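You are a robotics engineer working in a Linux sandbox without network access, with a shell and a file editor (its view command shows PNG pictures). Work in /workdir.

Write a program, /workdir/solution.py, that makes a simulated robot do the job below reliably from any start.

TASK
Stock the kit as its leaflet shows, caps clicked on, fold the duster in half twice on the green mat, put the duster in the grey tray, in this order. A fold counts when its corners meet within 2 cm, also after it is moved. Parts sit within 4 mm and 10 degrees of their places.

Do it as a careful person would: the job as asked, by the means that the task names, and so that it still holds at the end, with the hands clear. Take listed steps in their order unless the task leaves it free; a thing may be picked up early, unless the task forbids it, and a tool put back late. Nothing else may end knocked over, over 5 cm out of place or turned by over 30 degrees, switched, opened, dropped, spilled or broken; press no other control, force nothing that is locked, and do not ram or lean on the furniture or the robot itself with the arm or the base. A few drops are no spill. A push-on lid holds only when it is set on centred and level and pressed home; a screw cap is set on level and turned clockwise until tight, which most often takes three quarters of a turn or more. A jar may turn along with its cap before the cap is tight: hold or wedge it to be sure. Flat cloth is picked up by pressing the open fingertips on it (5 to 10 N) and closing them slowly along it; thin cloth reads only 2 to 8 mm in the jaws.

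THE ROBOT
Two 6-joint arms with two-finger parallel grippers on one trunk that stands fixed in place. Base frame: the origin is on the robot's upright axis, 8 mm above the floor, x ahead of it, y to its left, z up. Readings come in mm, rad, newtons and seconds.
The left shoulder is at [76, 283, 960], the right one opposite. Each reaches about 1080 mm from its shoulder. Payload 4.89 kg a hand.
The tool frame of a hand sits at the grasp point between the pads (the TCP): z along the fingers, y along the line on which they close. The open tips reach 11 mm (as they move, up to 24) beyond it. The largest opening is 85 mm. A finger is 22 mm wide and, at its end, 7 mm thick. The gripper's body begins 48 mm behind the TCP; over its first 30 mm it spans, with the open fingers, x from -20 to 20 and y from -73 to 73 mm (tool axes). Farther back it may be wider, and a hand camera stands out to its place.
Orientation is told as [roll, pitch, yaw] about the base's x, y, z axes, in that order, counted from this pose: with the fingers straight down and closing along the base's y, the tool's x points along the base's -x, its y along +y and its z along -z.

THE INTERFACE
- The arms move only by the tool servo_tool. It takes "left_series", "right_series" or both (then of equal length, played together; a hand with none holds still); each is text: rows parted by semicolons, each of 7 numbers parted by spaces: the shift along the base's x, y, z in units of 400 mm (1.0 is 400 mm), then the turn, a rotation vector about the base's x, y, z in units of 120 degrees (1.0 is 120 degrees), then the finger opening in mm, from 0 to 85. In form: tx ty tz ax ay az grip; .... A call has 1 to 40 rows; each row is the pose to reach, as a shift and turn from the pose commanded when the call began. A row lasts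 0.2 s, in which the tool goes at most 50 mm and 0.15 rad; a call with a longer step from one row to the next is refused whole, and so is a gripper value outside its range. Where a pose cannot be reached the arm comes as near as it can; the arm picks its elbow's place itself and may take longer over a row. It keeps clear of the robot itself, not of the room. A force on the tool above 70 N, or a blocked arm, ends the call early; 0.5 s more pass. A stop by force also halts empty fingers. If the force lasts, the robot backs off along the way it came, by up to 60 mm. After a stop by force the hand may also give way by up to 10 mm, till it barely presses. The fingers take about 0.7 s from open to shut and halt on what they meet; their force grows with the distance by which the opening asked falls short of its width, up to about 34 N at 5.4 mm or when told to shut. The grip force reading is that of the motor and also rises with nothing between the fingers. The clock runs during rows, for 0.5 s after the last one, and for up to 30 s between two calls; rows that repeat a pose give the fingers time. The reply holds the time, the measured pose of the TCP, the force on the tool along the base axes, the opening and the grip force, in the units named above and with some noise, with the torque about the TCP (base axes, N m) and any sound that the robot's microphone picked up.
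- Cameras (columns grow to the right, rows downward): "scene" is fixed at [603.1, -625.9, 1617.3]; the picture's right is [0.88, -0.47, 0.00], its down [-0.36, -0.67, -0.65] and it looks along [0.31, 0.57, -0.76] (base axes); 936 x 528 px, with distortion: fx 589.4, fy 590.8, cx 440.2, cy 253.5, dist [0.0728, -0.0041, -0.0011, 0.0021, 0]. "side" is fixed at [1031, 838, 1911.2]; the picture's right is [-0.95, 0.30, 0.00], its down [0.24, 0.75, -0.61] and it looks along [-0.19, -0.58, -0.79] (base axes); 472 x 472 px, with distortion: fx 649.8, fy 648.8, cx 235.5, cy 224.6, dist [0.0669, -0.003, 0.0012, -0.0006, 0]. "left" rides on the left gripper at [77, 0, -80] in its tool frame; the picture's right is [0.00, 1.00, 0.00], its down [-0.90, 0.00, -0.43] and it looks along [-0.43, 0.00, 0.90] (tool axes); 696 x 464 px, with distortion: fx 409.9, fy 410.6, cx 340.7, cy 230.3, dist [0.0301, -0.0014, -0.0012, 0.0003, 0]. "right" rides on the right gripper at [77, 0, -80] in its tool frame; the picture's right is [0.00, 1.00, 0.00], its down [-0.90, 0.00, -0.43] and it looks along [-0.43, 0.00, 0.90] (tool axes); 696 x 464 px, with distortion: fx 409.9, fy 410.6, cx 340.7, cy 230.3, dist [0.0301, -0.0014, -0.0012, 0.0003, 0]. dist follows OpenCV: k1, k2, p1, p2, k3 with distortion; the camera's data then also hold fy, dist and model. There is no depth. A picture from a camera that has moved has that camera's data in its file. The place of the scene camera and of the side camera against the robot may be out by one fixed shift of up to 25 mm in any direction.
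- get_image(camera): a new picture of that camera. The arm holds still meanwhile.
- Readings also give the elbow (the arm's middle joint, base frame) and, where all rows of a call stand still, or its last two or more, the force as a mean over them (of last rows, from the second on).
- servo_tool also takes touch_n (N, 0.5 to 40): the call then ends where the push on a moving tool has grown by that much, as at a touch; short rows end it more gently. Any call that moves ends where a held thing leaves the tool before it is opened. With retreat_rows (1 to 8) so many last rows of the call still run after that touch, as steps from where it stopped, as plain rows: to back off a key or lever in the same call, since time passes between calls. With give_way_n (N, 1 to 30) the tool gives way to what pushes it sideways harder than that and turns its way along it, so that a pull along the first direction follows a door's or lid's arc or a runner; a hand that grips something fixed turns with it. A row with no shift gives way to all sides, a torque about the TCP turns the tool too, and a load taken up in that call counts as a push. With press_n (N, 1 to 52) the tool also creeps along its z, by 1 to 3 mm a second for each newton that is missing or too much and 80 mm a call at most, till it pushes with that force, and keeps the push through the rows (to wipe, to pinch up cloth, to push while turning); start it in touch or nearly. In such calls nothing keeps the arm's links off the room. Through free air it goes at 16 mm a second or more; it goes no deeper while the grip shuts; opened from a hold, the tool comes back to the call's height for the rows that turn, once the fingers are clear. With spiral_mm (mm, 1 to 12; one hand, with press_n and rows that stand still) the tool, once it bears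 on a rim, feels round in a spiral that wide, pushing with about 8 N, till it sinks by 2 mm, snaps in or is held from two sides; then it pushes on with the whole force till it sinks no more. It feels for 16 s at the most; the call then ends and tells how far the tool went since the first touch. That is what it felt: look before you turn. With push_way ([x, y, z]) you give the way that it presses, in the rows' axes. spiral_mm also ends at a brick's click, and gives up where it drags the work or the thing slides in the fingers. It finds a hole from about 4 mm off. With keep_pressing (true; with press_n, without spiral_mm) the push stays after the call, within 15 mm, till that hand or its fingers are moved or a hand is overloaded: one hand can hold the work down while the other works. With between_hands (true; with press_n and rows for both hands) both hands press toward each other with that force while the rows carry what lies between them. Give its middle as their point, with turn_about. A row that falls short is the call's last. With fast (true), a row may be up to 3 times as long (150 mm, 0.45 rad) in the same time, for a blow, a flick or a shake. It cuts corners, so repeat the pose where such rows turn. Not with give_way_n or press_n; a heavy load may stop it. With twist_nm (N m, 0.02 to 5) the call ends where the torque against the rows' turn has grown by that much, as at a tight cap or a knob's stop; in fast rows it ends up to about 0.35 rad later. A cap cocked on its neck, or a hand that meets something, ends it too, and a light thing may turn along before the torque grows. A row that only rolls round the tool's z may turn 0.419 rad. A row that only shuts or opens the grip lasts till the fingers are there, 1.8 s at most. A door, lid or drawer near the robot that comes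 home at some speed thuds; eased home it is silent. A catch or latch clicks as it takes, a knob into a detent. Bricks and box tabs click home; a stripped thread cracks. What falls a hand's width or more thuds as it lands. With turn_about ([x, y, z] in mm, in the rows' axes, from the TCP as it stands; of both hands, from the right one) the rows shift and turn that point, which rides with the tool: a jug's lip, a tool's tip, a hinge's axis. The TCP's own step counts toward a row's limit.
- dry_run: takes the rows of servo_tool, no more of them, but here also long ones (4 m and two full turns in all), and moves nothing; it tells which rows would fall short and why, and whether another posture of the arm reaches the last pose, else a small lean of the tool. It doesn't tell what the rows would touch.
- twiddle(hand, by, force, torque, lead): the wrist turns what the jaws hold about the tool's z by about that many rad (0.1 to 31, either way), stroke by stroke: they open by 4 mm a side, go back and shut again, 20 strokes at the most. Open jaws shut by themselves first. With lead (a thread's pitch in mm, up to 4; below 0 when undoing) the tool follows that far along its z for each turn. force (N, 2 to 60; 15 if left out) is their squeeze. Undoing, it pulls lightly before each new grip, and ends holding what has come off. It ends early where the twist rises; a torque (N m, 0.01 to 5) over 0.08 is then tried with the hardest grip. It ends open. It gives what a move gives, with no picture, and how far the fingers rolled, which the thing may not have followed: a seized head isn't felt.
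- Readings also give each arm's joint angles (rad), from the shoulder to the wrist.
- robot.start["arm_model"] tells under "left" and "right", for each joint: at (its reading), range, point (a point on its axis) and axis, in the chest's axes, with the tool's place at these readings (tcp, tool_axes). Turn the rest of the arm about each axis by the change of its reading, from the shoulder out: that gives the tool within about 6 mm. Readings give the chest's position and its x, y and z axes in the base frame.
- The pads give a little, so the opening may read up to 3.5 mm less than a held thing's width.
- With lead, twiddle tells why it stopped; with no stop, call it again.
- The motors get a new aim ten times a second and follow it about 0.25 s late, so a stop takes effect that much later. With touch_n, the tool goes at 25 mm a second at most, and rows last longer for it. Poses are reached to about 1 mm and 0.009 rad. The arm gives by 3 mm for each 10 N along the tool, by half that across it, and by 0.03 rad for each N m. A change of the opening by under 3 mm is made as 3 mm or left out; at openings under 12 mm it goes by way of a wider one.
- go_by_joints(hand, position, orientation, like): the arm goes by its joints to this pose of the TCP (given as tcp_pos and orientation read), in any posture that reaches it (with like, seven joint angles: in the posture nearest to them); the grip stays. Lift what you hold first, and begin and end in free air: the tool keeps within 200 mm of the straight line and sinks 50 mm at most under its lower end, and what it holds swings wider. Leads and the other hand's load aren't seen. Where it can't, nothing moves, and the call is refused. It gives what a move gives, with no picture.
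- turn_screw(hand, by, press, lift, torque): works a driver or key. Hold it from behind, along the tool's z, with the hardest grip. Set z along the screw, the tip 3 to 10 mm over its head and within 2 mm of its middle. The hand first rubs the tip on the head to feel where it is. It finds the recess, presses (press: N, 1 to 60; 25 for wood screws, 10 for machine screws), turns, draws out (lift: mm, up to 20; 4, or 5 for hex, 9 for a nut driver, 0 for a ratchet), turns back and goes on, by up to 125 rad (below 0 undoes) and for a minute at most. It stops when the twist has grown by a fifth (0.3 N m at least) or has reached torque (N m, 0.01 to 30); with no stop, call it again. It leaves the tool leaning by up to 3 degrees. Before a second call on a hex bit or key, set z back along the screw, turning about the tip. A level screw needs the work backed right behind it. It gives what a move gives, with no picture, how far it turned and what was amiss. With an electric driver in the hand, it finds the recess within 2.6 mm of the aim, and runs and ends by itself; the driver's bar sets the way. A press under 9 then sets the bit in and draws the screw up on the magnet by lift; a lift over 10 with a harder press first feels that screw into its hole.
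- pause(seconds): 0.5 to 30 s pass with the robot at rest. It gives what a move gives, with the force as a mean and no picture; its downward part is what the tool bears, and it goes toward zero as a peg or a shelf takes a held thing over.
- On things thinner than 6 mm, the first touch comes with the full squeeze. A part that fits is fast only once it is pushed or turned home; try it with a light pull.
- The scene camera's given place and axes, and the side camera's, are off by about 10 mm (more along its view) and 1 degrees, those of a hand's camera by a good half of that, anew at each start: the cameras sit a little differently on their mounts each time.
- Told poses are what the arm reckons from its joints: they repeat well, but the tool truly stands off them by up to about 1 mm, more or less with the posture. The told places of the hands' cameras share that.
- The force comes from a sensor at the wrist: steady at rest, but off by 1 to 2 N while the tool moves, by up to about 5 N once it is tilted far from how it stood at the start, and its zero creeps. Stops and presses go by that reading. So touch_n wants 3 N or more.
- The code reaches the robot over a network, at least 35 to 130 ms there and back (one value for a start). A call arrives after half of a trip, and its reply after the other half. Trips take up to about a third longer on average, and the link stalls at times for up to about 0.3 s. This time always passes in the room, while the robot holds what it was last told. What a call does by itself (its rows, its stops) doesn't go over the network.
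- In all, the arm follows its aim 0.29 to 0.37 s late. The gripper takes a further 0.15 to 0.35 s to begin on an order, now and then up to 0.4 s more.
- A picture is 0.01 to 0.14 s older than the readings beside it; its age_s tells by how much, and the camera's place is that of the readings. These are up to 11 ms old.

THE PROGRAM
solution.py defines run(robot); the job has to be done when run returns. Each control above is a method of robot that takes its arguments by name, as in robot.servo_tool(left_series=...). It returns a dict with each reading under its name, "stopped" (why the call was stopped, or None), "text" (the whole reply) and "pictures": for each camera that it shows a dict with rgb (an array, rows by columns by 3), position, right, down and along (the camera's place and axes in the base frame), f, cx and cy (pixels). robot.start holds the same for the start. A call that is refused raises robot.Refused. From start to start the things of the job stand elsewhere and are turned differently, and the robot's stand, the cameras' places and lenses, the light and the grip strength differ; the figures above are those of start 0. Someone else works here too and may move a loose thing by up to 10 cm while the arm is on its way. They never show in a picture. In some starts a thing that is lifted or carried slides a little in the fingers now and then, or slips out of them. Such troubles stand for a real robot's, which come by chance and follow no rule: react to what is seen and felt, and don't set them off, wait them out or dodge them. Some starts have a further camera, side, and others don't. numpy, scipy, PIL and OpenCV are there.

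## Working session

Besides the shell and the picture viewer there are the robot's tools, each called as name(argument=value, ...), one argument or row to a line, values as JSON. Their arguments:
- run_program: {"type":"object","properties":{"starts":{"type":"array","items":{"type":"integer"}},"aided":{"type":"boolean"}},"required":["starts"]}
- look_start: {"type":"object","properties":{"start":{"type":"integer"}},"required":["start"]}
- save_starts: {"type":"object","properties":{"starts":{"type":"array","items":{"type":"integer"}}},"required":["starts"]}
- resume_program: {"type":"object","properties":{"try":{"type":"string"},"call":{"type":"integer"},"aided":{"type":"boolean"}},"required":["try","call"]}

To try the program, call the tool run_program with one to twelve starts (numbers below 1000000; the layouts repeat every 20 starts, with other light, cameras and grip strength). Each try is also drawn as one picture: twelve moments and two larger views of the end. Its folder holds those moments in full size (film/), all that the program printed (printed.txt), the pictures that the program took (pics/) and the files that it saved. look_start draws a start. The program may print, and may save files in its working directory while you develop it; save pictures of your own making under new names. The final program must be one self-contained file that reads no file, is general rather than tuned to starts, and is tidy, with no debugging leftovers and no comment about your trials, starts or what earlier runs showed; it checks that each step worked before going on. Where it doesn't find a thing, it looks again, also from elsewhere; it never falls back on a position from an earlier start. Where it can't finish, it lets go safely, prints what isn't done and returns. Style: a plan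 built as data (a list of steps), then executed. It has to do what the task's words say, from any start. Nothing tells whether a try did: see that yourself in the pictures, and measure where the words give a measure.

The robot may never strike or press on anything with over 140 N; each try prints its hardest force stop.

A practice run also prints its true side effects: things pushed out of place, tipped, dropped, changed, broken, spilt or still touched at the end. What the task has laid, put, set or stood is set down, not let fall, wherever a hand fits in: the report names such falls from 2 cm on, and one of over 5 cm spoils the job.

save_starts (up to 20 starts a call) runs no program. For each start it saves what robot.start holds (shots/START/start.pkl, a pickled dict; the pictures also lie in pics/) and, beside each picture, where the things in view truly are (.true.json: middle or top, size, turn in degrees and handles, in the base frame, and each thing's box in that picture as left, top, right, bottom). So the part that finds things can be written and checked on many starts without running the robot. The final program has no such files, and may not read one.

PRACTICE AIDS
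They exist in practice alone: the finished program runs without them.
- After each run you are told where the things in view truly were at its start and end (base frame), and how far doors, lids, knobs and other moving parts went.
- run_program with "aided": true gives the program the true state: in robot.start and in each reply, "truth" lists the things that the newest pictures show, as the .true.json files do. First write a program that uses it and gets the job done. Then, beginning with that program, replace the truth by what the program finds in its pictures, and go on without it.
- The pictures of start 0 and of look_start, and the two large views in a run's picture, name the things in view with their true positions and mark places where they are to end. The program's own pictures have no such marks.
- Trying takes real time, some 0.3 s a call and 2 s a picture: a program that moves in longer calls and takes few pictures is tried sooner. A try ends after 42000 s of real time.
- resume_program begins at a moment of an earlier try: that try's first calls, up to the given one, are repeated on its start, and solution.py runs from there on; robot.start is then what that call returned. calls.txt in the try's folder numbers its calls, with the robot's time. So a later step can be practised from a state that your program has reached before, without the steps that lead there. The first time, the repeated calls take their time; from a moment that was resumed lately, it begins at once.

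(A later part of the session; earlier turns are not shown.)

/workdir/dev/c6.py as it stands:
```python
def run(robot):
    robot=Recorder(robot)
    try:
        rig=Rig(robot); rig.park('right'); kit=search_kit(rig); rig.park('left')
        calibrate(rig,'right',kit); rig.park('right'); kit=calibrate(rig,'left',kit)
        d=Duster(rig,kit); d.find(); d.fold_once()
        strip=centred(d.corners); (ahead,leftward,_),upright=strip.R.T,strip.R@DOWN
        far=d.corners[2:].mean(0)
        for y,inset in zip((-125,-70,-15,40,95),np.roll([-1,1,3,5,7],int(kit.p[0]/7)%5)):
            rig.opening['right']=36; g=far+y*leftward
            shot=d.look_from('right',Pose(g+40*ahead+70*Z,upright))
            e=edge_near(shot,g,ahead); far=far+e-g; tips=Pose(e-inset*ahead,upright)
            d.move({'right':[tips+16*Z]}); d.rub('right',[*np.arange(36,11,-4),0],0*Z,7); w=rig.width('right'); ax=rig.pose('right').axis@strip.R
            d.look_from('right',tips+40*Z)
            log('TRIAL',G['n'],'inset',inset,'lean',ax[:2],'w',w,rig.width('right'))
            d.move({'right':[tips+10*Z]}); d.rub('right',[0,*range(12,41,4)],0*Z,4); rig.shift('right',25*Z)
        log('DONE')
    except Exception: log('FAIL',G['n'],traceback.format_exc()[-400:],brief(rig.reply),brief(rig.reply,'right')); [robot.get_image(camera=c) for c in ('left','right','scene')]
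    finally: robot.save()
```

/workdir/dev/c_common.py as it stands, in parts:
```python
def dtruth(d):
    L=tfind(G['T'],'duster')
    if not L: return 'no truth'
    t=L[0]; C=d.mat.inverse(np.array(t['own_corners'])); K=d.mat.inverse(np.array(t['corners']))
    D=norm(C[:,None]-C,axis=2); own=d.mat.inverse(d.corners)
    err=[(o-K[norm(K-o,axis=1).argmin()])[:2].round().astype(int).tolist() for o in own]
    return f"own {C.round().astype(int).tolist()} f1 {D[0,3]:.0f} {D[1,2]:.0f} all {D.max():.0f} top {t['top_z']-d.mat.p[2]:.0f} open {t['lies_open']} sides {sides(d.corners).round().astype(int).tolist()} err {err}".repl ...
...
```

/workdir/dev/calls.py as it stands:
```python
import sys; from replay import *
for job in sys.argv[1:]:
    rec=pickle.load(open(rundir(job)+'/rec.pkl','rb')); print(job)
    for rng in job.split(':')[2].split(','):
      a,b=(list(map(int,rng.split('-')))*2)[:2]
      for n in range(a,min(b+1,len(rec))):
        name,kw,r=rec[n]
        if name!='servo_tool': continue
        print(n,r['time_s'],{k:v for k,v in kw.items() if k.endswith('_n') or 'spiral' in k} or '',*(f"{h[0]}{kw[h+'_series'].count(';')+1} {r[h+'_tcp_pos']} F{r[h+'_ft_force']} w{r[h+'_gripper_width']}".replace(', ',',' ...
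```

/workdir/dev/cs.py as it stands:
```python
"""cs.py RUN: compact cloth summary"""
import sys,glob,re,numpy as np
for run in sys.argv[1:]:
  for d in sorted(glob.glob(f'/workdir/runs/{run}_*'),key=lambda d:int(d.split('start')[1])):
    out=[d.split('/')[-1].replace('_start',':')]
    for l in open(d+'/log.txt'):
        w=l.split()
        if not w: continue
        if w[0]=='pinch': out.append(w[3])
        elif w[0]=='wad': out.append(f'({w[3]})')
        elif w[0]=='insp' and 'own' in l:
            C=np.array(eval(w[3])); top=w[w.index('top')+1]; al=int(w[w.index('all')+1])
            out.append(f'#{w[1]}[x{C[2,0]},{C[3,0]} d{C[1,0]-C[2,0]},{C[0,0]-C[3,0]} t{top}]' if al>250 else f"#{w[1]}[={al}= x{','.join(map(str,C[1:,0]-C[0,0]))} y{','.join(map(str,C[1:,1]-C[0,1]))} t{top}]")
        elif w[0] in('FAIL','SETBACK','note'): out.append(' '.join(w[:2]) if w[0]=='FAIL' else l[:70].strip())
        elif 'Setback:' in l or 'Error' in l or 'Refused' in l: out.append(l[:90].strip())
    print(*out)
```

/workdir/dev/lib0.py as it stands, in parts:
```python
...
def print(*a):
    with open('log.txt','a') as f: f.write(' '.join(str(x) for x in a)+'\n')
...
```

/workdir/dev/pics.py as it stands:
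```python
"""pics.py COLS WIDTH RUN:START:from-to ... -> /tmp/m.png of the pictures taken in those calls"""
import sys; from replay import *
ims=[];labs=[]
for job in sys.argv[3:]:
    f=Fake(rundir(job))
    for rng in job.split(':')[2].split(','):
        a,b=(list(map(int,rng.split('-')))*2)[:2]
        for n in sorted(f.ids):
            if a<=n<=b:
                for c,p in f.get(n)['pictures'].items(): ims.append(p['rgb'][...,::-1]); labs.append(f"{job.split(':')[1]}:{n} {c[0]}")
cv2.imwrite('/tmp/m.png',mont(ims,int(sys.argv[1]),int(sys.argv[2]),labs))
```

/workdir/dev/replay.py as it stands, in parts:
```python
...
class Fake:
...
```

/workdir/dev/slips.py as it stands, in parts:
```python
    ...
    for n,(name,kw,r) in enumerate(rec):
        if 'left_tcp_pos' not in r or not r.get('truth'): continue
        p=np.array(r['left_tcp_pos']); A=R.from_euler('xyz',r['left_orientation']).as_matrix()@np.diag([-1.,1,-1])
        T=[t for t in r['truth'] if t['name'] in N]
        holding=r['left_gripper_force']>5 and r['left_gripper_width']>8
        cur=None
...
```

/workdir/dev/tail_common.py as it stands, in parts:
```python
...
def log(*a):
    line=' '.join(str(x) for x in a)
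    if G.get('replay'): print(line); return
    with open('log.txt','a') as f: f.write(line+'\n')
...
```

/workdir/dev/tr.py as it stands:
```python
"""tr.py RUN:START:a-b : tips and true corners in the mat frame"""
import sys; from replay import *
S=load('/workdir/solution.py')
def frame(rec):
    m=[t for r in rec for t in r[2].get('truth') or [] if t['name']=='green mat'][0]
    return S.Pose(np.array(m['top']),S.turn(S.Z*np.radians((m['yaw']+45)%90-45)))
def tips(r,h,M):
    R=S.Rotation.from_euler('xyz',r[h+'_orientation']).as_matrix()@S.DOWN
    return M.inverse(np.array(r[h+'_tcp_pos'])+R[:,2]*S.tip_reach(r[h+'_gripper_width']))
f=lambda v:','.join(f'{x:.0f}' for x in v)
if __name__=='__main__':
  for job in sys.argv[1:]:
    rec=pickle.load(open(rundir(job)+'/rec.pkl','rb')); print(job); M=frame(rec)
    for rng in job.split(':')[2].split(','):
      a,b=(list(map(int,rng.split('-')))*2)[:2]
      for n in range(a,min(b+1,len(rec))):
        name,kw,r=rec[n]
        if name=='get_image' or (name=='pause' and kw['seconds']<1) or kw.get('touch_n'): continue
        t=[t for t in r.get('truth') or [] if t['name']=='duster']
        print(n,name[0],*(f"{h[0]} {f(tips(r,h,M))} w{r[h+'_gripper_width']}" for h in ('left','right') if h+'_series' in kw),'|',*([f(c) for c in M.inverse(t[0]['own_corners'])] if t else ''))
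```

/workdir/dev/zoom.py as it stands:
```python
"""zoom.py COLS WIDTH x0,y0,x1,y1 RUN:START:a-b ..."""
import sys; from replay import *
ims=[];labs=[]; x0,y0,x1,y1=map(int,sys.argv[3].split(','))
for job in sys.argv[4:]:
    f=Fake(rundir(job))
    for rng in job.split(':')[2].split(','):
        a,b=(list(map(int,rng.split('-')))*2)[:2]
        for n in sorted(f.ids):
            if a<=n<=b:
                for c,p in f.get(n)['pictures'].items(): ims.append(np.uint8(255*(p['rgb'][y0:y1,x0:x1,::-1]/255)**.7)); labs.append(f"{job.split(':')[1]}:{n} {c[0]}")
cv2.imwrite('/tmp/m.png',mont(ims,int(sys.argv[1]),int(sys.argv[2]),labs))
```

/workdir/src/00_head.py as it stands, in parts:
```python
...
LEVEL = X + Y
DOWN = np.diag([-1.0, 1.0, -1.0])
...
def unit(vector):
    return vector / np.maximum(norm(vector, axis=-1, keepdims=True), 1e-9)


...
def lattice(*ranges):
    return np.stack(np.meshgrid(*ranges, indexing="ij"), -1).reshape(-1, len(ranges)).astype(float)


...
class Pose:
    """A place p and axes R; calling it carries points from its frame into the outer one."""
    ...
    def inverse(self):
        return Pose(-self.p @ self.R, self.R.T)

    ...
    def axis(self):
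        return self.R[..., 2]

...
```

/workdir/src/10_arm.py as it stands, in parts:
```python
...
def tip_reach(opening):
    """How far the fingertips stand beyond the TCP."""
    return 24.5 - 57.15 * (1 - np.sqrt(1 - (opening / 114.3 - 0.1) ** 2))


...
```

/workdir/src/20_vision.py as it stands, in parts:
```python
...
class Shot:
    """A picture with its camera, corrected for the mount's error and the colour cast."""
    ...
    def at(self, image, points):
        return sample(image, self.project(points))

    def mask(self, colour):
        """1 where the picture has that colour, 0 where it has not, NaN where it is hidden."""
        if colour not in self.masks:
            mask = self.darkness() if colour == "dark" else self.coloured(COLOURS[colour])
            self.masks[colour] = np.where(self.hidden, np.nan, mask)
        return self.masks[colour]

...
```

run_program(
  starts=[5,10,15,18,0,17],
  aided=true,
)

```text
start 5: the program ran to its end; ended at 263 s after 125 calls; force stops 0; side effects: none; picture: runs/042_start5/film.png
truly, at the start (base frame, mm): contact cleaner bottle middle [393.0, 719.0, 774.0], turned 56.0 degrees; screen cleaner bottle middle [656.0, 662.0, 774.0], turned -172.0 degrees; swab tube middle [569.0, 651.0, 774.0], turned 145.0 degrees; soft brush middle [552.0, 573.0, 792.0], turned -75.0 degrees; brass brush middle [610.0, 588.0, 792.0], turned -75.0 degrees; contact pen middle [668.0, 604.0, 789.0], turned -75.0 degrees; bottle cap middle [373.0, 446.0, 743.0], turned 172.0 degrees; bottle cap middle [611.0, 733.0, 743.0], turned 28.0 degrees; bottle cap middle [478.0, 615.0, 743.0], turned -98.0 degrees; pen cap middle [445.0, 561.0, 743.0], turned 56.0 degrees; duster middle [699.0,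 55.0, 736.0], its own corners [[478.0, 130.0, 736.0], [616.0, -167.0, 735.0], [915.0, -14.0, 735.0], [786.0, 258.0, 735.0]], 97% lying open; green mat top [690.0, 63.0, 734.0], turned -76.0 degrees; grey tray top [542.0, 397.0, 738.0], turned -76.0 degrees; brush holder middle [610.0, 588.0, 748.0], turned -75.0 degrees; cleaning kit middle [574.0, 405.0, 754.0], turned -76.0 degrees; small microphone middle [357.0, 779.0, 749.0], turned -79.0 degrees
truly, at the end (base frame, mm): contact cleaner bottle middle [393.0, 719.0, 774.0], turned 56.0 degrees; screen cleaner bottle middle [656.0, 662.0, 774.0], turned -172.0 degrees; swab tube middle [569.0, 651.0, 774.0], turned 145.0 degrees; soft brush middle [552.0, 573.0, 792.0], turned -75.0 degrees; brass brush middle [610.0, 588.0, 792.0], turned -75.0 degrees; contact pen middle [668.0, 604.0, 789.0], turned -75.0 degrees; bottle cap middle [373.0, 446.0, 743.0], turned 172.0 degrees; bottle cap middle [611.0, 733.0, 743.0], turned 28.0 degrees; bottle cap middle [478.0, 615.0, 743.0], turned -98.0 degrees; pen cap middle [445.0, 561.0, 743.0], turned 56.0 degrees; duster middle [533.0, 380.0, 742.0], its own corners [[483.0, 285.0, 739.0], [462.0, 295.0, 743.0], [475.0, 284.0, 741.0], [475.0, 285.0, 739.0]], 26% lying open; green mat top [690.0, 63.0, 734.0], turned -76.0 degrees; grey tray top [542.0, 397.0, 738.0], turned -76.0 degrees; cleaning kit middle [574.0, 405.0, 754.0], turned -76.0 degrees; brush holder middle [610.0, 588.0, 748.0], turned -75.0 degrees; cleaning kit leaflet middle [850.0, 560.0, 867.0], turned -76.0 degrees

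start 10: the program ran to its end; ended at 272 s after 133 calls; force stops 0; side effects: none; picture: runs/042_start10/film.png
truly, at the start (base frame, mm): contact cleaner bottle middle [713.0, 219.0, 785.0], turned 66.0 degrees; screen cleaner bottle middle [917.0, 216.0, 785.0], turned -80.0 degrees; swab tube middle [872.0, 149.0, 785.0], turned -129.0 degrees; soft brush middle [765.0, 110.0, 803.0], turned -106.0 degrees; brass brush middle [823.0, 93.0, 803.0], turned -106.0 degrees; contact pen middle [880.0, 76.0, 800.0], turned -106.0 degrees; bottle cap middle [650.0, 214.0, 754.0], turned 172.0 degrees; bottle cap middle [638.0, 115.0, 754.0], turned -44.0 degrees; bottle cap middle [586.0, 118.0, 754.0], turned -67.0 degrees; pen cap middle [565.0, -3.0, 754.0], turned 73.0 degrees; duster middle [700.0, -451.0, 747.0], its own corners [[545.0, -277.0, 747.0], [518.0, -603.0, 746.0], [853.0, -618.0, 746.0], [876.0, -317.0, 746.0]], 96% lying open; green mat top [695.0, -442.0, 745.0], turned -102.0 degrees; grey tray top [708.0, -77.0, 749.0], turned -102.0 degrees; cleaning kit middle [739.0, -84.0, 765.0], turned -102.0 degrees; small microphone middle [708.0, 348.0, 760.0], turned -105.0 degrees; brush holder middle [823.0, 93.0, 759.0], turned -106.0 degrees
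truly, at the end (base frame, mm): contact cleaner bottle middle [713.0, 219.0, 785.0], turned 66.0 degrees; screen cleaner bottle middle [917.0, 216.0, 785.0], turned -80.0 degrees; swab tube middle [872.0, 149.0, 785.0], turned -129.0 degrees; soft brush middle [765.0, 110.0, 803.0], turned -106.0 degrees; brass brush middle [823.0, 93.0, 803.0], turned -106.0 degrees; contact pen middle [880.0, 76.0, 800.0], turned -106.0 degrees; bottle cap middle [650.0, 214.0, 754.0], turned 172.0 degrees; bottle cap middle [638.0, 115.0, 754.0], turned -44.0 degrees; bottle cap middle [586.0, 118.0, 754.0], turned -67.0 degrees; pen cap middle [565.0, -3.0, 754.0], turned 73.0 degrees; duster middle [698.0, -91.0, 753.0], its own corners [[608.0, -155.0, 750.0], [601.0, -126.0, 754.0], [611.0, -162.0, 753.0], [609.0, -162.0, 751.0]], 27% lying open; green mat top [695.0, -442.0, 745.0], turned -102.0 degrees; grey tray top [708.0, -77.0, 749.0], turned -102.0 degrees; cleaning kit middle [739.0, -84.0, 765.0], turned -102.0 degrees; brush holder middle [823.0, 93.0, 759.0], turned -106.0 degrees; cleaning kit leaflet middle [1099.0, -158.0, 878.0], turned -102.0 degrees

start 15: the program ran to its end; ended at 250 s after 122 calls; force stops 0; side effects: none; picture: runs/042_start15/film.png
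truly, at the start (base frame, mm): contact cleaner bottle middle [660.0, 254.0, 767.0], turned -4.0 degrees; screen cleaner bottle middle [595.0, 168.0, 767.0], turned -52.0 degrees; swab tube middle [739.0, 215.0, 767.0], turned 67.0 degrees; soft brush middle [807.0, 264.0, 785.0], turned -89.0 degrees; brass brush middle [867.0, 266.0, 785.0], turned -89.0 degrees; contact pen middle [927.0, 267.0, 782.0], turned -89.0 degrees; bottle cap middle [644.0, 346.0, 736.0], turned 113.0 degrees; bottle cap middle [711.0, 392.0, 736.0], turned 151.0 degrees; bottle cap middle [785.0, 397.0, 736.0], turned -122.0 degrees; pen cap middle [999.0, 341.0, 736.0], turned -83.0 degrees; duster middle [907.0, -286.0, 729.0], its own corners [[698.0, -183.0, 729.0], [795.0, -496.0, 728.0], [1112.0, -384.0, 728.0], [1020.0, -97.0, 728.0]], 96% lying open; green mat top [896.0, -303.0, 727.0], turned -82.0 degrees; grey tray top [780.0, 44.0, 731.0], turned -82.0 degrees; small microphone middle [632.0, 442.0, 742.0], turned -85.0 degrees; spare battery pack middle [600.0, 559.0, 770.0], turned -82.0 degrees; cleaning kit middle [812.0, 49.0, 747.0], turned -82.0 degrees
truly, at the end (base frame, mm): contact cleaner bottle middle [660.0, 254.0, 767.0], turned -4.0 degrees; screen cleaner bottle middle [595.0, 168.0, 767.0], turned -52.0 degrees; swab tube middle [739.0, 215.0, 767.0], turned 67.0 degrees; soft brush middle [807.0, 264.0, 785.0], turned -89.0 degrees; brass brush middle [867.0, 266.0, 785.0], turned -89.0 degrees; contact pen middle [927.0, 267.0, 782.0], turned -89.0 degrees; bottle cap middle [644.0, 346.0, 736.0], turned 113.0 degrees; bottle cap middle [711.0, 392.0, 736.0], turned 151.0 degrees; bottle cap middle [785.0, 397.0, 736.0], turned -122.0 degrees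; pen cap middle [999.0, 341.0, 736.0], turned -83.0 degrees; duster middle [801.0, -204.0, 731.0], its own corners [[750.0, -270.0, 732.0], [744.0, -299.0, 733.0], [740.0, -297.0, 730.0], [734.0, -299.0, 728.0]], 27% lying open; green mat top [896.0, -303.0, 727.0], turned -82.0 degrees; grey tray top [780.0, 44.0, 731.0], turned -82.0 degrees; cleaning kit middle [812.0, 49.0, 747.0], turned -82.0 degrees; brush holder middle [867.0, 266.0, 741.0], turned -89.0 degrees

start 18: the program ran to its end; ended at 330 s after 159 calls; force stops 0; side effects: none; picture: runs/042_start18/film.png
truly, at the start (base frame, mm): contact cleaner bottle middle [480.0, 579.0, 784.0], turned 156.0 degrees; screen cleaner bottle middle [450.0, 515.0, 784.0], turned 2.0 degrees; swab tube middle [609.0, 621.0, 784.0], turned -115.0 degrees; soft brush middle [535.0, 520.0, 802.0], turned -93.0 degrees; brass brush middle [595.0, 517.0, 802.0], turned -93.0 degrees; contact pen middle [655.0, 514.0, 799.0], turned -93.0 degrees; bottle cap middle [356.0, 443.0, 753.0], turned 29.0 degrees; bottle cap middle [484.0, 643.0, 753.0], turned -59.0 degrees; bottle cap middle [719.0, 586.0, 753.0], turned 130.0 degrees; pen cap middle [746.0, 483.0, 753.0], turned 56.0 degrees; duster middle [649.0, -11.0, 746.0], its own corners [[436.0, 83.0, 746.0], [546.0, -225.0, 745.0], [858.0, -100.0, 745.0], [755.0, 183.0, 745.0]], 96% lying open; green mat top [645.0, -25.0, 744.0], turned -81.0 degrees; grey tray top [522.0, 319.0, 748.0], turned -81.0 degrees; brush holder middle [595.0, 517.0, 758.0], turned -93.0 degrees; small microphone middle [475.0, 732.0, 759.0], turned -79.0 degrees; small microphone middle [586.0, 751.0, 759.0], turned -77.0 degrees
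truly, at the end (base frame, mm): contact cleaner bottle middle [480.0, 579.0, 784.0], turned 156.0 degrees; screen cleaner bottle middle [450.0, 515.0, 784.0], turned 2.0 degrees; swab tube middle [609.0, 621.0, 784.0], turned -115.0 degrees; soft brush middle [535.0, 520.0, 802.0], turned -93.0 degrees; brass brush middle [595.0, 517.0, 802.0], turned -93.0 degrees; contact pen middle [655.0, 514.0, 799.0], turned -93.0 degrees; bottle cap middle [356.0, 443.0, 753.0], turned 29.0 degrees; bottle cap middle [484.0, 643.0, 753.0], turned -59.0 degrees; bottle cap middle [719.0, 586.0, 753.0], turned 130.0 degrees; pen cap middle [746.0, 483.0, 753.0], turned 56.0 degrees; duster middle [520.0, 295.0, 752.0], its own corners [[457.0, 209.0, 749.0], [451.0, 210.0, 751.0], [482.0, 195.0, 772.0], [454.0, 208.0, 750.0]], 27% lying open; green mat top [645.0, -25.0, 744.0], turned -81.0 degrees; grey tray top [522.0, 319.0, 748.0], turned -81.0 degrees; cleaning kit middle [553.0, 325.0, 764.0], turned -81.0 degrees; brush holder middle [595.0, 517.0, 758.0], turned -93.0 degrees; small microphone middle [475.0, 732.0, 759.0], turned -79.0 degrees

start 0: the program ran to its end; ended at 259 s after 125 calls; force stops 0; side effects: none; picture: runs/042_start0/film.png
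truly, at the start (base frame, mm): contact cleaner bottle middle [867.0, 388.0, 767.0], turned -110.0 degrees; screen cleaner bottle middle [700.0, 399.0, 767.0], turned 166.0 degrees; swab tube middle [634.0, 312.0, 767.0], turned -170.0 degrees; soft brush middle [887.0, 308.0, 785.0], turned -92.0 degrees; brass brush middle [947.0, 306.0, 785.0], turned -92.0 degrees; contact pen middle [1007.0, 304.0, 782.0], turned -92.0 degrees; bottle cap middle [629.0, 193.0, 736.0], turned 13.0 degrees; bottle cap middle [672.0, 468.0, 736.0], turned 161.0 degrees; bottle cap middle [738.0, 324.0, 736.0], turned 155.0 degrees; pen cap middle [684.0, 312.0, 736.0], turned -120.0 degrees; duster middle [854.0, -247.0, 729.0], its own corners [[657.0, -123.0, 729.0], [721.0, -444.0, 728.0], [1047.0, -366.0, 728.0], [986.0, -71.0, 728.0]], 97% lying open; green mat top [854.0, -247.0, 727.0], turned -89.0 degrees; grey tray top [781.0, 111.0, 731.0], turned -89.0 degrees; small microphone middle [683.0, 525.0, 741.0], turned -92.0 degrees; spare battery pack middle [665.0, 644.0, 770.0], turned -89.0 degrees; small microphone middle [795.0, 527.0, 741.0], turned -87.0 degrees
truly, at the end (base frame, mm): contact cleaner bottle middle [867.0, 388.0, 767.0], turned -110.0 degrees; screen cleaner bottle middle [700.0, 399.0, 767.0], turned 166.0 degrees; swab tube middle [634.0, 312.0, 767.0], turned -170.0 degrees; soft brush middle [887.0, 308.0, 785.0], turned -92.0 degrees; brass brush middle [947.0, 306.0, 785.0], turned -92.0 degrees; contact pen middle [1007.0, 304.0, 782.0], turned -92.0 degrees; bottle cap middle [629.0, 193.0, 736.0], turned 13.0 degrees; bottle cap middle [672.0, 468.0, 736.0], turned 161.0 degrees; bottle cap middle [738.0, 324.0, 736.0], turned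 155.0 degrees; pen cap middle [684.0, 312.0, 736.0], turned -120.0 degrees; duster middle [768.0, 106.0, 735.0], its own corners [[700.0, 19.0, 732.0], [686.0, 37.0, 737.0], [700.0, 18.0, 735.0], [695.0, 20.0, 732.0]], 25% lying open; green mat top [854.0, -247.0, 727.0], turned -89.0 degrees; grey tray top [781.0, 111.0, 731.0], turned -89.0 degrees; cleaning kit middle [814.0, 112.0, 747.0], turned -89.0 degrees; spare battery pack middle [665.0, 644.0, 770.0], turned -89.0 degrees; brush holder middle [947.0, 306.0, 741.0], turned -92.0 degrees

start 17: the program ran to its end; ended at 245 s after 119 calls; force stops 0; side effects: none; picture: runs/042_start17/film.png
truly, at the start (base frame, mm): contact cleaner bottle middle [819.0, 448.0, 768.0], turned 18.0 degrees; screen cleaner bottle middle [956.0, 474.0, 768.0], turned 2.0 degrees; swab tube middle [872.0, 442.0, 768.0], turned 104.0 degrees; soft brush middle [790.0, 350.0, 786.0], turned -88.0 degrees; brass brush middle [850.0, 352.0, 786.0], turned -88.0 degrees; contact pen middle [910.0, 354.0, 783.0], turned -88.0 degrees; bottle cap middle [926.0, 416.0, 737.0], turned 106.0 degrees; bottle cap middle [618.0, 326.0, 737.0], turned -22.0 degrees; bottle cap middle [767.0, 438.0, 737.0], turned 22.0 degrees; pen cap middle [715.0, 354.0, 737.0], turned -30.0 degrees; duster middle [820.0, -191.0, 730.0], its own corners [[625.0, -66.0, 730.0], [686.0, -387.0, 729.0], [1013.0, -311.0, 729.0], [954.0, -15.0, 729.0]], 97% lying open; green mat top [821.0, -191.0, 728.0], turned -89.0 degrees; grey tray top [751.0, 168.0, 732.0], turned -89.0 degrees; small microphone middle [655.0, 582.0, 742.0], turned -92.0 degrees; brush holder middle [850.0, 352.0, 742.0], turned -88.0 degrees;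 small microphone middle [767.0, 584.0, 742.0], turned -87.0 degrees
truly, at the end (base frame, mm): contact cleaner bottle middle [819.0, 448.0, 768.0], turned 18.0 degrees; screen cleaner bottle middle [956.0, 474.0, 768.0], turned 2.0 degrees; swab tube middle [872.0, 442.0, 768.0], turned 104.0 degrees; soft brush middle [790.0, 350.0, 786.0], turned -88.0 degrees; brass brush middle [850.0, 352.0, 786.0], turned -88.0 degrees; contact pen middle [910.0, 354.0, 783.0], turned -88.0 degrees; bottle cap middle [926.0, 416.0, 737.0], turned 106.0 degrees; bottle cap middle [618.0, 326.0, 737.0], turned -22.0 degrees; bottle cap middle [767.0, 438.0, 737.0], turned 22.0 degrees; pen cap middle [715.0, 354.0, 737.0], turned -30.0 degrees; duster middle [738.0, 155.0, 736.0], its own corners [[663.0, 76.0, 733.0], [647.0, 99.0, 737.0], [662.0, 71.0, 736.0], [662.0, 74.0, 734.0]], 26% lying open; green mat top [821.0, -191.0, 728.0], turned -89.0 degrees; grey tray top [751.0, 168.0, 732.0], turned -89.0 degrees; cleaning kit middle [783.0, 169.0, 748.0], turned -89.0 degrees; brush holder middle [850.0, 352.0, 742.0], turned -88.0 degrees; spare battery pack middle [637.0, 701.0, 771.0], turned -89.0 degrees
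```

```bash
cd /workdir/dev; python3 cs.py 042
```

```text
042:0 2.7 2.7 #64[x-201,-199 d3,-3 t13] note p 11.25 4.4 (6.3) 6.3 #95[=8= x-5,-2,-7 y-3,-3,-2 t25] (6.3) (7.1) 3.6 5.2 #125[=24= x-14,0,-5 y18,-1,1 t26]
042:5 2.7 2.7 #64[x-206,-199 d0,-2 t13] note p 9.25 3.6 (6.8) 6.8 #95[=9= x-8,-8,-6 y-2,-3,-1 t23] (6.8) (6.8) 6.0 3.2 #125[=24= x-19,-8,-8 y15,1,2 t24]
042:10 2.7 2.4 #64[x-202,-199 d30,2 t26] note p 25.5 note p 4.875 note p 9.75 4.5 3.6 #109[=8= x-1,5,3 y-2,-6,-7 t16] 3.6 4.8 #133[=37= x-13,4,2 y27,-6,-6 t32]
042:15 3.2 2.4 #64[x-198,-193 d0,1 t17] note p 9.0 4.1 (7.6) 7.6 #100[=35= x-2,-14,-18 y-35,-24,-26 t21] FAIL 119 <run_path>.Setback: the left hand gets no hold of the duster
042:17 2.8 2.8 #64[x-202,-199 d2,-2 t13] note p 9.0 3.6 (6.4) 6.4 #95[=8= x-6,-4,0 y-3,-4,-2 t23] 4.0 5.2 #119[=32= x-15,-1,-1 y23,-5,-2 t32]
042:18 2.6 2.6 #64[x-200,-200 d-12,2 t22] note p 17.75 note p 8.25 1.3 note p 5.75 note p 9.5 2.3 note p 12.5 3.6 5.9 #135[=35= x-1,20,-3 y-6,-26,1 t25] 3.3 4.0 #159[=40= x-5,23,-3 y2,-18,0 t28]
```

```bash
cd /workdir/dev && python3 tr.py 042:17:100-112 042:15:76-93 042:18:47-57 042:10:47-57; python3 pics.py 4 440 042:18:49,51,61,68 042:10:51,61,68 042:15:79,83,89,97,104 042:17:99,106,116
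```

```text
042:17:100-112
100 s l -151,193,15 w32.5 | -151,34,1 -157,31,6 -156,30,4 -151,32,3
102 s l -148,179,5 w4.0 | -151,34,1 -159,36,6 -156,30,4 -151,32,3
103 s l -151,178,7 w4.0 | -151,34,1 -162,40,5 -156,30,4 -151,32,3
104 s r 21,197,79 w32.5 | -151,34,1 -162,40,5 -156,30,4 -151,32,3
107 s r -20,193,15 w32.5 | -151,34,1 -162,40,5 -156,30,4 -151,32,3
109 s r -19,180,3 w5.2 | -151,34,1 -160,41,6 -152,30,4 -151,32,3
110 s r -19,176,5 w4.8 | -151,34,1 -160,41,6 -152,30,4 -151,32,3
111 s l -141,412,16 w3.6 r -7,411,16 w4.8 | -152,265,5 -168,289,9 -153,261,8 -153,264,6
112 s l -191,420,170 w29.6 r 43,421,170 w30.0 | -153,270,5 -169,293,9 -154,265,8 -154,268,6
042:15:76-93
76 s l -203,40,4 w4.1 | -221,181,3 -211,-122,3 -211,-118,1 -209,189,1
77 s l -203,38,19 w2.4 | -224,175,1 -211,-121,3 -211,-118,1 -209,189,1
80 s l -203,39,7 w2.4 | -224,175,1 -212,-121,3 -212,-117,1 -209,189,1
81 s r 4,31,68 w35.9 | -224,175,1 -212,-121,3 -212,-117,1 -209,189,1
84 s r -48,34,15 w35.9 | -224,175,1 -212,-121,3 -212,-117,1 -209,189,1
86 s r -47,33,3 w7.6 | -222,176,3 -204,-122,3 -211,-117,1 -209,189,1
87 s l -203,39,48 w2.4 r -47,34,45 w1.6 | -219,163,3 -201,-111,3 -209,-107,1 -210,178,1
90 s l -156,-43,168 w2.4 r 2,-42,168 w1.6 | -161,-46,27 -144,-57,9 -154,-55,12 -157,-49,12
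91 p | -162,-39,27 -145,-49,9 -155,-47,12 -158,-39,12
92 s l -156,180,11 w2.4 r 2,181,11 w1.6 | -139,52,6 -144,16,3 -155,27,3 -159,25,1
93 s l -205,189,165 w26.5 r 51,188,165 w25.7 | -140,53,6 -143,18,3 -154,29,3 -159,27,1
042:18:47-57
47 s l -133,186,67 w2.6 r -130,-120,68 w2.6 | -144,199,57 -134,-130,54 -199,-131,1 -202,198,1
52 s l -161,187,8 w2.6 r -153,-118,10 w2.6 | -175,200,3 -166,-129,2 -199,-131,1 -202,198,1
54 s l -182,191,3 w43.9 | -201,203,4 -168,-128,3 -199,-131,1 -203,198,1
56 s r -176,-124,2 w43.9 | -201,203,4 -208,-133,1 -199,-131,1 -203,198,1
57 s l -184,236,156 w43.6 r -176,-170,155 w43.9 | -201,203,4 -211,-130,1 -199,-131,1 -203,198,1
042:10:47-57
47 s l -132,190,68 w2.7 r -132,-117,68 w2.4 | -137,204,53 -137,-128,54 -203,-127,1 -201,203,1
52 s l -159,190,8 w2.7 r -157,-117,10 w2.4 | -173,204,3 -169,-128,2 -203,-127,1 -200,203,1
54 s l -180,194,3 w44.7 | -200,206,3 -168,-128,2 -203,-127,1 -201,203,1
56 s r -179,-122,4 w44.1 | -200,206,3 -175,-129,2 -204,-127,1 -201,203,1
57 s l -180,240,156 w44.4 r -181,-166,156 w44.1 | -199,205,3 -174,-129,2 -204,-126,1 -201,203,1
```

View /tmp/m.png

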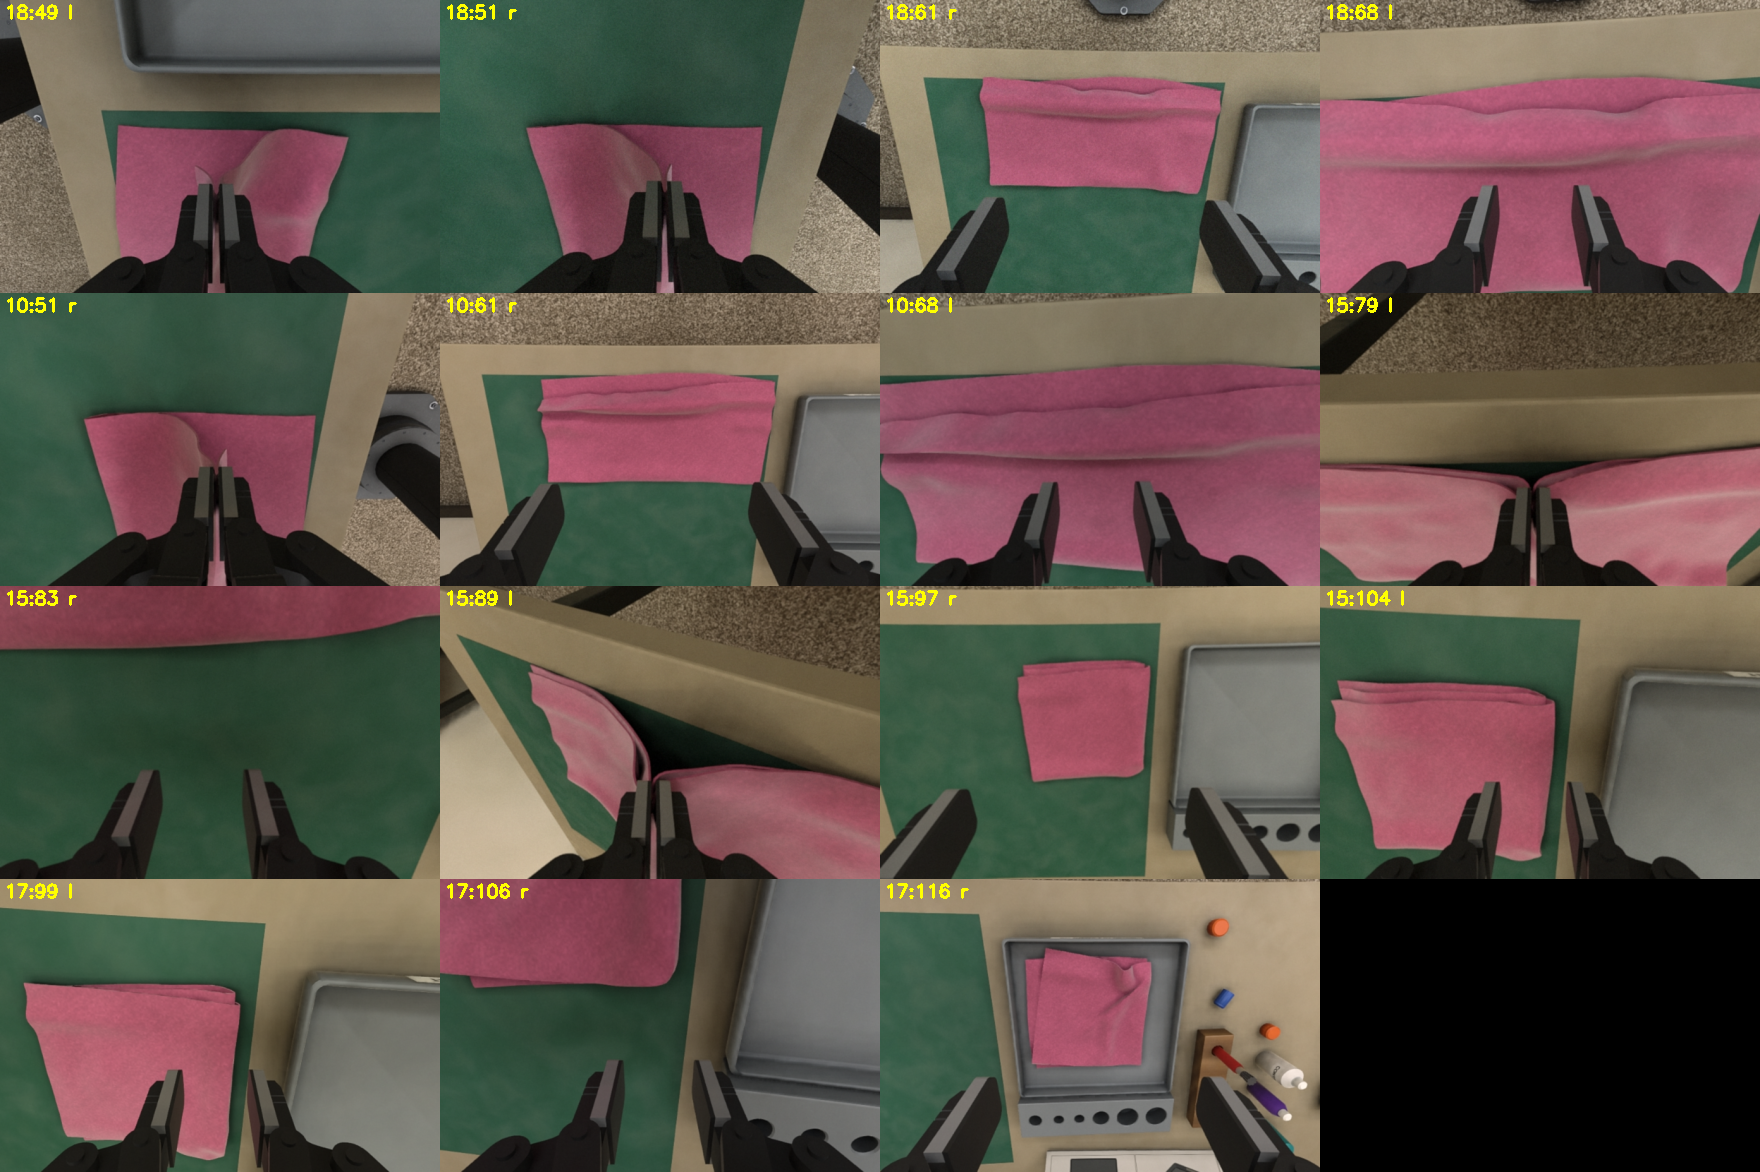

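```bash
cd /workdir/dev && python3 tr.py 042:18:69-79 | cut -c1-110; python3 calls.py 042:18:76-78 042:15:74-76 042:17:69-71 042:0:69-71; python3 zoom.py 4 440 100,40,600,330 042:18:75,81,88,94 042:15:73,79 042:17:68,74 042:0:68,74 042:10:82,88
```

```text
042:18:69-79
69 s l -181,38,20 w35.6 | -201,203,4 -211,-130,1 -199,-131,1 -203,198,1
71 s l -186,38,5 w36.0 | -204,201,3 -214,-130,1 -199,-131,1 -203,198,1
72 s l -187,37,29 w35.6 | -204,201,3 -214,-130,1 -199,-131,1 -203,198,1
73 s l -175,36,60 w35.6 | -204,201,3 -214,-130,1 -199,-131,1 -203,198,1
76 s l -206,38,17 w35.6 | -204,201,3 -214,-130,1 -199,-131,1 -203,198,1
78 s l -205,39,5 w1.3 | -218,190,3 -215,-129,1 -199,-131,1 -216,184,1
79 s l -206,38,22 w0.0 | -218,191,3 -215,-129,1 -199,-131,1 -216,184,1
042:18:76-78
76 156.9  l5 [427.7,-20.7,782.4] F[0.3,-0.3,0.0] w35.6 
77 158.5 {'touch_n': 4} l1 [427.7,-20.3,770.9] F[-0.3,0.5,1.6] w36.0 stopped in row 1 (left hand): th
78 167.9 {'press_n': 7} l12 [427.8,-19.7,771.9] F[-0.7,0.8,7.4] w1.3 
042:15:74-76
74 152.0  l1 [682.4,-293.5,764.0] F[0.3,1.1,0.4] w35.9 
75 153.5 {'touch_n': 4} l1 [682.6,-293.4,753.0] F[0.0,1.1,2.0] w35.9 stopped in row 1 (left hand): th
76 161.8 {'press_n': 9} l12 [682.1,-292.8,753.6] F[-2.0,5.5,9.3] w4.1 
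042:17:69-71
69 145.4  l4 [611.5,-154.1,764.9] F[1.5,1.0,0.4] w36.4 
70 146.9 {'touch_n': 4} l1 [611.5,-154.1,754.1] F[1.5,1.0,1.0] w36.4 stopped in row 1 (left hand): th
71 152.3 {'press_n': 7} l12 [611.3,-156.6,755.1] F[-0.9,-2.8,6.7] w3.6 
042:0:69-71
69 146.6  l4 [643.6,-213.4,764.8] F[0.0,0.1,1.2] w35.7 
70 148.0 {'touch_n': 4} l1 [643.5,-213.5,753.0] F[-0.5,-0.1,2.9] w35.7 stopped in row 1 (left hand): th
71 152.5 {'press_n': 7} l12 [643.5,-213.7,754.0] F[0.7,-0.2,6.4] w4.4 
```

View /tmp/m.png

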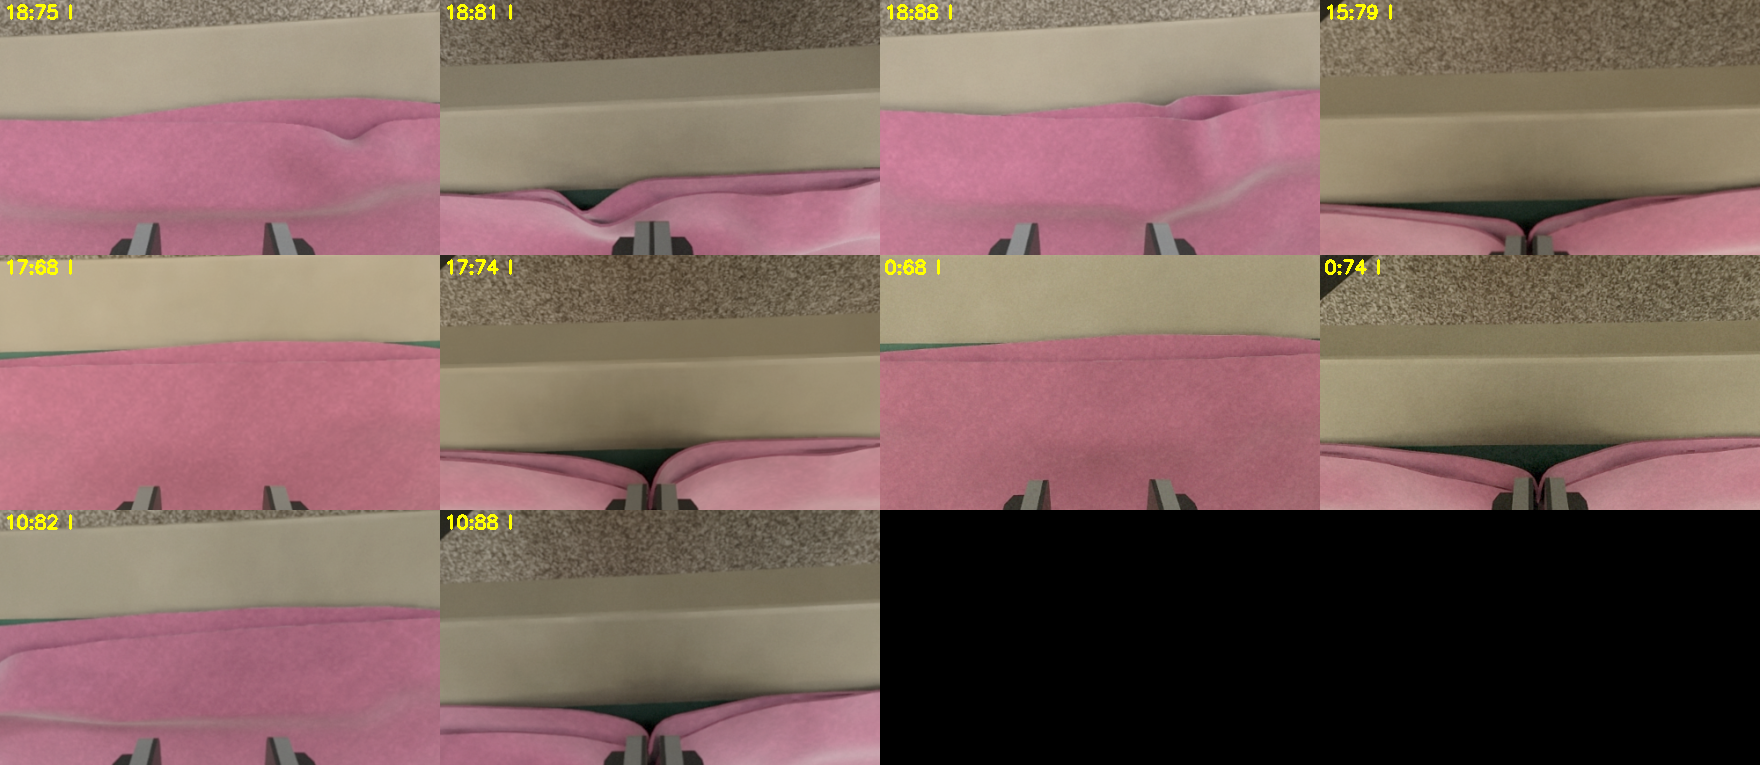

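```bash
cd /workdir/dev && cat > t23.py <<'E'
import sys; from tr import *
from sol import *
import re
def trims(d):
    l=[l for l in open(d+'/log.txt') if l.startswith('cal left')][0]; v=[np.array(x.split(),float) for x in re.findall(r'\[(.*?)\]',l)]; return v[1],v[2]
rows=[]
for d in sorted(g for r in sys.argv[1:] for g in glob.glob(f'/workdir/runs/{r}_*')):
    f=Fake(d); rec=f.rec; M=frame(rec); last=None; fresh=False
    for n,(name,kw,r) in enumerate(rec):
        if name=='get_image' and kw['camera']=='left': last=n
        if name=='pause' and kw['seconds']==2: fresh=True
        if fresh and kw.get('press_n')==7 and 'left_series' in kw and abs(rec[n-1][2]['left_gripper_width']-36)<1.5:
            fresh=False
            shot=Shot(f.get(last)['pictures']['left'],*trims(d)); q=rec[n-1][2]
            P=Pose(np.array(q['left_tcp_pos']),Rotation.from_euler('xyz',q['left_orientation']).as_matrix()@DOWN)
            tip=P(Z*tip_reach(36))*LEVEL+Z*M.p[2]; l=unit(P.R[:,1]*LEVEL); a=np.cross(l,Z); lean=np.arccos(-P.axis[2])
            C=[np.array([t for t in x['truth'] if t['name']=='duster'][0]['own_corners']) for x in (q,r)]; D=((C[1]-C[0])@l*[-1,1,1,-1]).round().astype(int)
            out=[]
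            for side,(t,b) in ((1,(0,3)),(-1,(1,2))):
                steps=np.arange(-30,30,.25); band=lattice(steps,side*np.arange(10,27,.5))@[a,l]
                pink=shot.at(shot.mask('pink'),tip+band+2*Z).reshape(len(steps),-1).mean(1)>.5; e=steps[pink].min()
                g=cv2.blur(shot.at(shot.rgb.mean(2),tip+band+2*Z).reshape(len(steps),-1).mean(1)[:,None],(1,5))[:,0]; s=(g[6:]-g[:-6])*(steps[3:-3]>e+2.5)*(steps[3:-3]<e+22); top=steps[3:-3][np.nanargmax(s)]
                out.append(f"in{-e:5.1f} top{top:5.1f} moved b{D[b]:3d} t{D[t]:3d}")
            print(d[14:].replace('_start',':').ljust(7),f'{lean:.2f}','L',out[0],'| R',out[1],'w',r['left_gripper_width'],rec[n+1][2]['left_gripper_width'],'x',M.inverse(tip)[0].round())
E
python3 t23.py 031 034 035 038 039 041 042 | sort -k2,2n
```

```text
034:27  0.13 L in  9.8 top -3.5 moved b  0 t 17 | R in  8.0 top -2.2 moved b  0 t 11 w 2.8 2.8 x -202.0
034:13  0.14 L in 11.0 top -5.0 moved b  0 t 14 | R in  8.8 top -4.2 moved b  0 t 13 w 2.8 2.8 x -203.0
034:18  0.14 L in 10.8 top -4.2 moved b -1 t 14 | R in  9.0 top -3.8 moved b  0 t 12 w 2.6 2.6 x -198.0
034:5   0.14 L in 10.5 top -4.5 moved b  0 t 14 | R in  9.2 top -4.2 moved b  0 t 12 w 2.7 2.7 x -199.0
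035:5   0.19 L in 11.8 top  0.8 moved b 10 t 17 | R in  9.0 top  1.0 moved b 10 t 12 w 3.2 3.2 x -204.0
035:10  0.20 L in 10.2 top -0.2 moved b  4 t 13 | R in  8.0 top  1.2 moved b  3 t 13 w 2.7 2.7 x -204.0
035:13  0.20 L in 11.8 top  0.5 moved b 13 t 17 | R in  9.2 top  1.0 moved b 11 t 12 w 3.1 3.1 x -204.0
035:18  0.20 L in 13.0 top-10.2 moved b  1 t 17 | R in  8.0 top  0.0 moved b  0 t 12 w 3.3 2.6 x -204.0
035:27  0.20 L in  9.8 top  1.2 moved b 11 t 14 | R in  8.0 top  2.0 moved b  7 t 10 w 4.4 2.3 x -204.0
038:10  0.20 L in  9.8 top  0.5 moved b 10 t 18 | R in  7.8 top  1.0 moved b  8 t 13 w 2.7 2.7 x -204.0
038:13  0.20 L in 12.0 top  0.0 moved b 12 t 16 | R in  9.8 top  0.2 moved b  9 t 13 w 3.8 3.8 x -203.0
038:18  0.20 L in 11.0 top  1.5 moved b 12 t 15 | R in 10.0 top  0.5 moved b 10 t 15 w 3.3 3.3 x -203.0
038:2   0.20 L in  9.8 top  0.8 moved b 12 t 15 | R in  8.0 top  0.8 moved b  9 t 13 w 4.4 4.4 x -204.0
038:5   0.20 L in  9.8 top  0.2 moved b  3 t 14 | R in  7.5 top  0.5 moved b  0 t 12 w 2.7 2.7 x -203.0
039:10  0.20 L in 10.0 top 10.0 moved b 13 t 14 | R in  9.0 top  6.8 moved b  9 t 13 w 3.9 3.6 x -201.0
039:27  0.20 L in 10.5 top  5.0 moved b 12 t 14 | R in  7.0 top  8.8 moved b  9 t  9 w 6.0 6.0 x -202.0
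039:5   0.20 L in 10.0 top -3.5 moved b  1 t 15 | R in 10.0 top -4.0 moved b  0 t 14 w 2.7 2.7 x -199.0
042:0   0.25 L in  9.5 top  2.2 moved b 11 t 13 | R in  7.5 top  3.0 moved b 11 t 12 w 4.4 4.0 x -204.0
039:27  0.29 L in 10.8 top  1.2 moved b 12 t 14 | R in  8.2 top  1.8 moved b  9 t 11 w 3.9 3.7 x -204.0
039:10  0.30 L in  9.5 top  8.5 moved b 15 t 17 | R in  9.2 top  5.5 moved b  6 t 10 w 2.7 2.7 x -201.0
039:10  0.30 L in 10.0 top -0.2 moved b  9 t 11 | R in  7.8 top  0.8 moved b  9 t 13 w 3.6 3.6 x -204.0
039:15  0.30 L in 10.5 top  4.2 moved b  2 t  2 | R in  7.8 top  4.8 moved b  0 t  0 w 0.0 0.0 x -201.0
039:5   0.30 L in 10.2 top  0.8 moved b 14 t 14 | R in  8.0 top  1.2 moved b  8 t 10 w 4.1 4.1 x -206.0
042:10  0.30 L in 11.5 top -2.2 moved b  8 t 14 | R in  8.8 top  1.5 moved b 12 t 11 w 4.5 4.5 x -202.0
041:10  0.31 L in 10.5 top  3.0 moved b 13 t 14 | R in  7.5 top  4.8 moved b  0 t  0 w 0.9 0.9 x -204.0
042:5   0.31 L in 10.2 top -0.5 moved b 13 t 13 | R in  8.0 top  0.2 moved b 10 t 12 w 3.6 3.6 x -205.0
041:0   0.32 L in 10.5 top  1.0 moved b 13 t 14 | R in  7.0 top  1.0 moved b 10 t 12 w 3.1 3.1 x -203.0
041:15  0.32 L in 10.5 top  2.5 moved b  4 t  4 | R in  8.0 top  3.5 moved b  0 t  0 w 1.6 0.0 x -199.0
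041:17  0.32 L in 10.8 top  0.2 moved b 12 t 13 | R in  8.5 top  0.8 moved b 10 t 11 w 4.0 3.6 x -203.0
041:18  0.32 L in 10.5 top  4.5 moved b 12 t 10 | R in  8.0 top  4.8 moved b 12 t 14 w 2.6 2.3 x -203.0
041:5   0.32 L in  9.2 top  4.2 moved b 13 t 14 | R in  6.8 top  5.0 moved b 11 t 11 w 2.7 2.7 x -205.0
042:15  0.33 L in  9.8 top  0.0 moved b  5 t 10 | R in  7.0 top  0.5 moved b  0 t  0 w 0.0 0.0 x -204.0
042:17  0.33 L in 11.0 top -1.0 moved b 13 t 16 | R in  8.2 top -0.2 moved b  8 t 10 w 3.6 3.2 x -201.0
034:15  0.35 L in 10.8 top -4.8 moved b  8 t 16 | R in  9.2 top -4.2 moved b  4 t  9 w 1.9 1.9 x -198.0
042:18  0.36 L in 11.0 top -0.8 moved b 15 t 12 | R in  7.0 top -1.0 moved b  0 t  1 w 1.3 0.0 x -206.0
031:10  0.38 L in 11.2 top  1.2 moved b 11 t 12 | R in 10.0 top  2.2 moved b  5 t  5 w 3.3 3.3 x -188.0
031:13  0.38 L in 12.2 top -2.0 moved b  8 t 10 | R in 11.2 top -2.0 moved b 10 t  9 w 4.5 4.5 x -187.0
031:18  0.38 L in 11.5 top -0.5 moved b  1 t  6 | R in 10.2 top  3.8 moved b  2 t  2 w 14.5 5.6 x -185.0
031:5   0.38 L in  9.8 top  2.0 moved b  0 t  0 | R in  8.8 top  1.8 moved b  0 t  0 w 0.0 0.0 x -190.0
039:10  0.38 L in  7.8 top -5.0 moved b  8 t  7 | R in  8.2 top  0.0 moved b  8 t  7 w 2.4 2.4 x -194.0
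039:10  0.38 L in  9.2 top  6.5 moved b 13 t 14 | R in 10.2 top  5.5 moved b  7 t 12 w 2.7 2.4 x -200.0
039:15  0.38 L in  9.5 top -3.2 moved b  7 t  6 | R in  9.0 top  0.8 moved b  5 t  6 w 4.1 1.9 x -198.0
039:27  0.38 L in 11.0 top 10.8 moved b 16 t 17 | R in  6.0 top  1.2 moved b  4 t  4 w 2.3 2.3 x -184.0
031:15  0.62 L in 12.0 top -1.2 moved b  6 t  8 | R in 11.0 top  0.0 moved b  3 t  3 w 2.7 2.7 x -186.0
```

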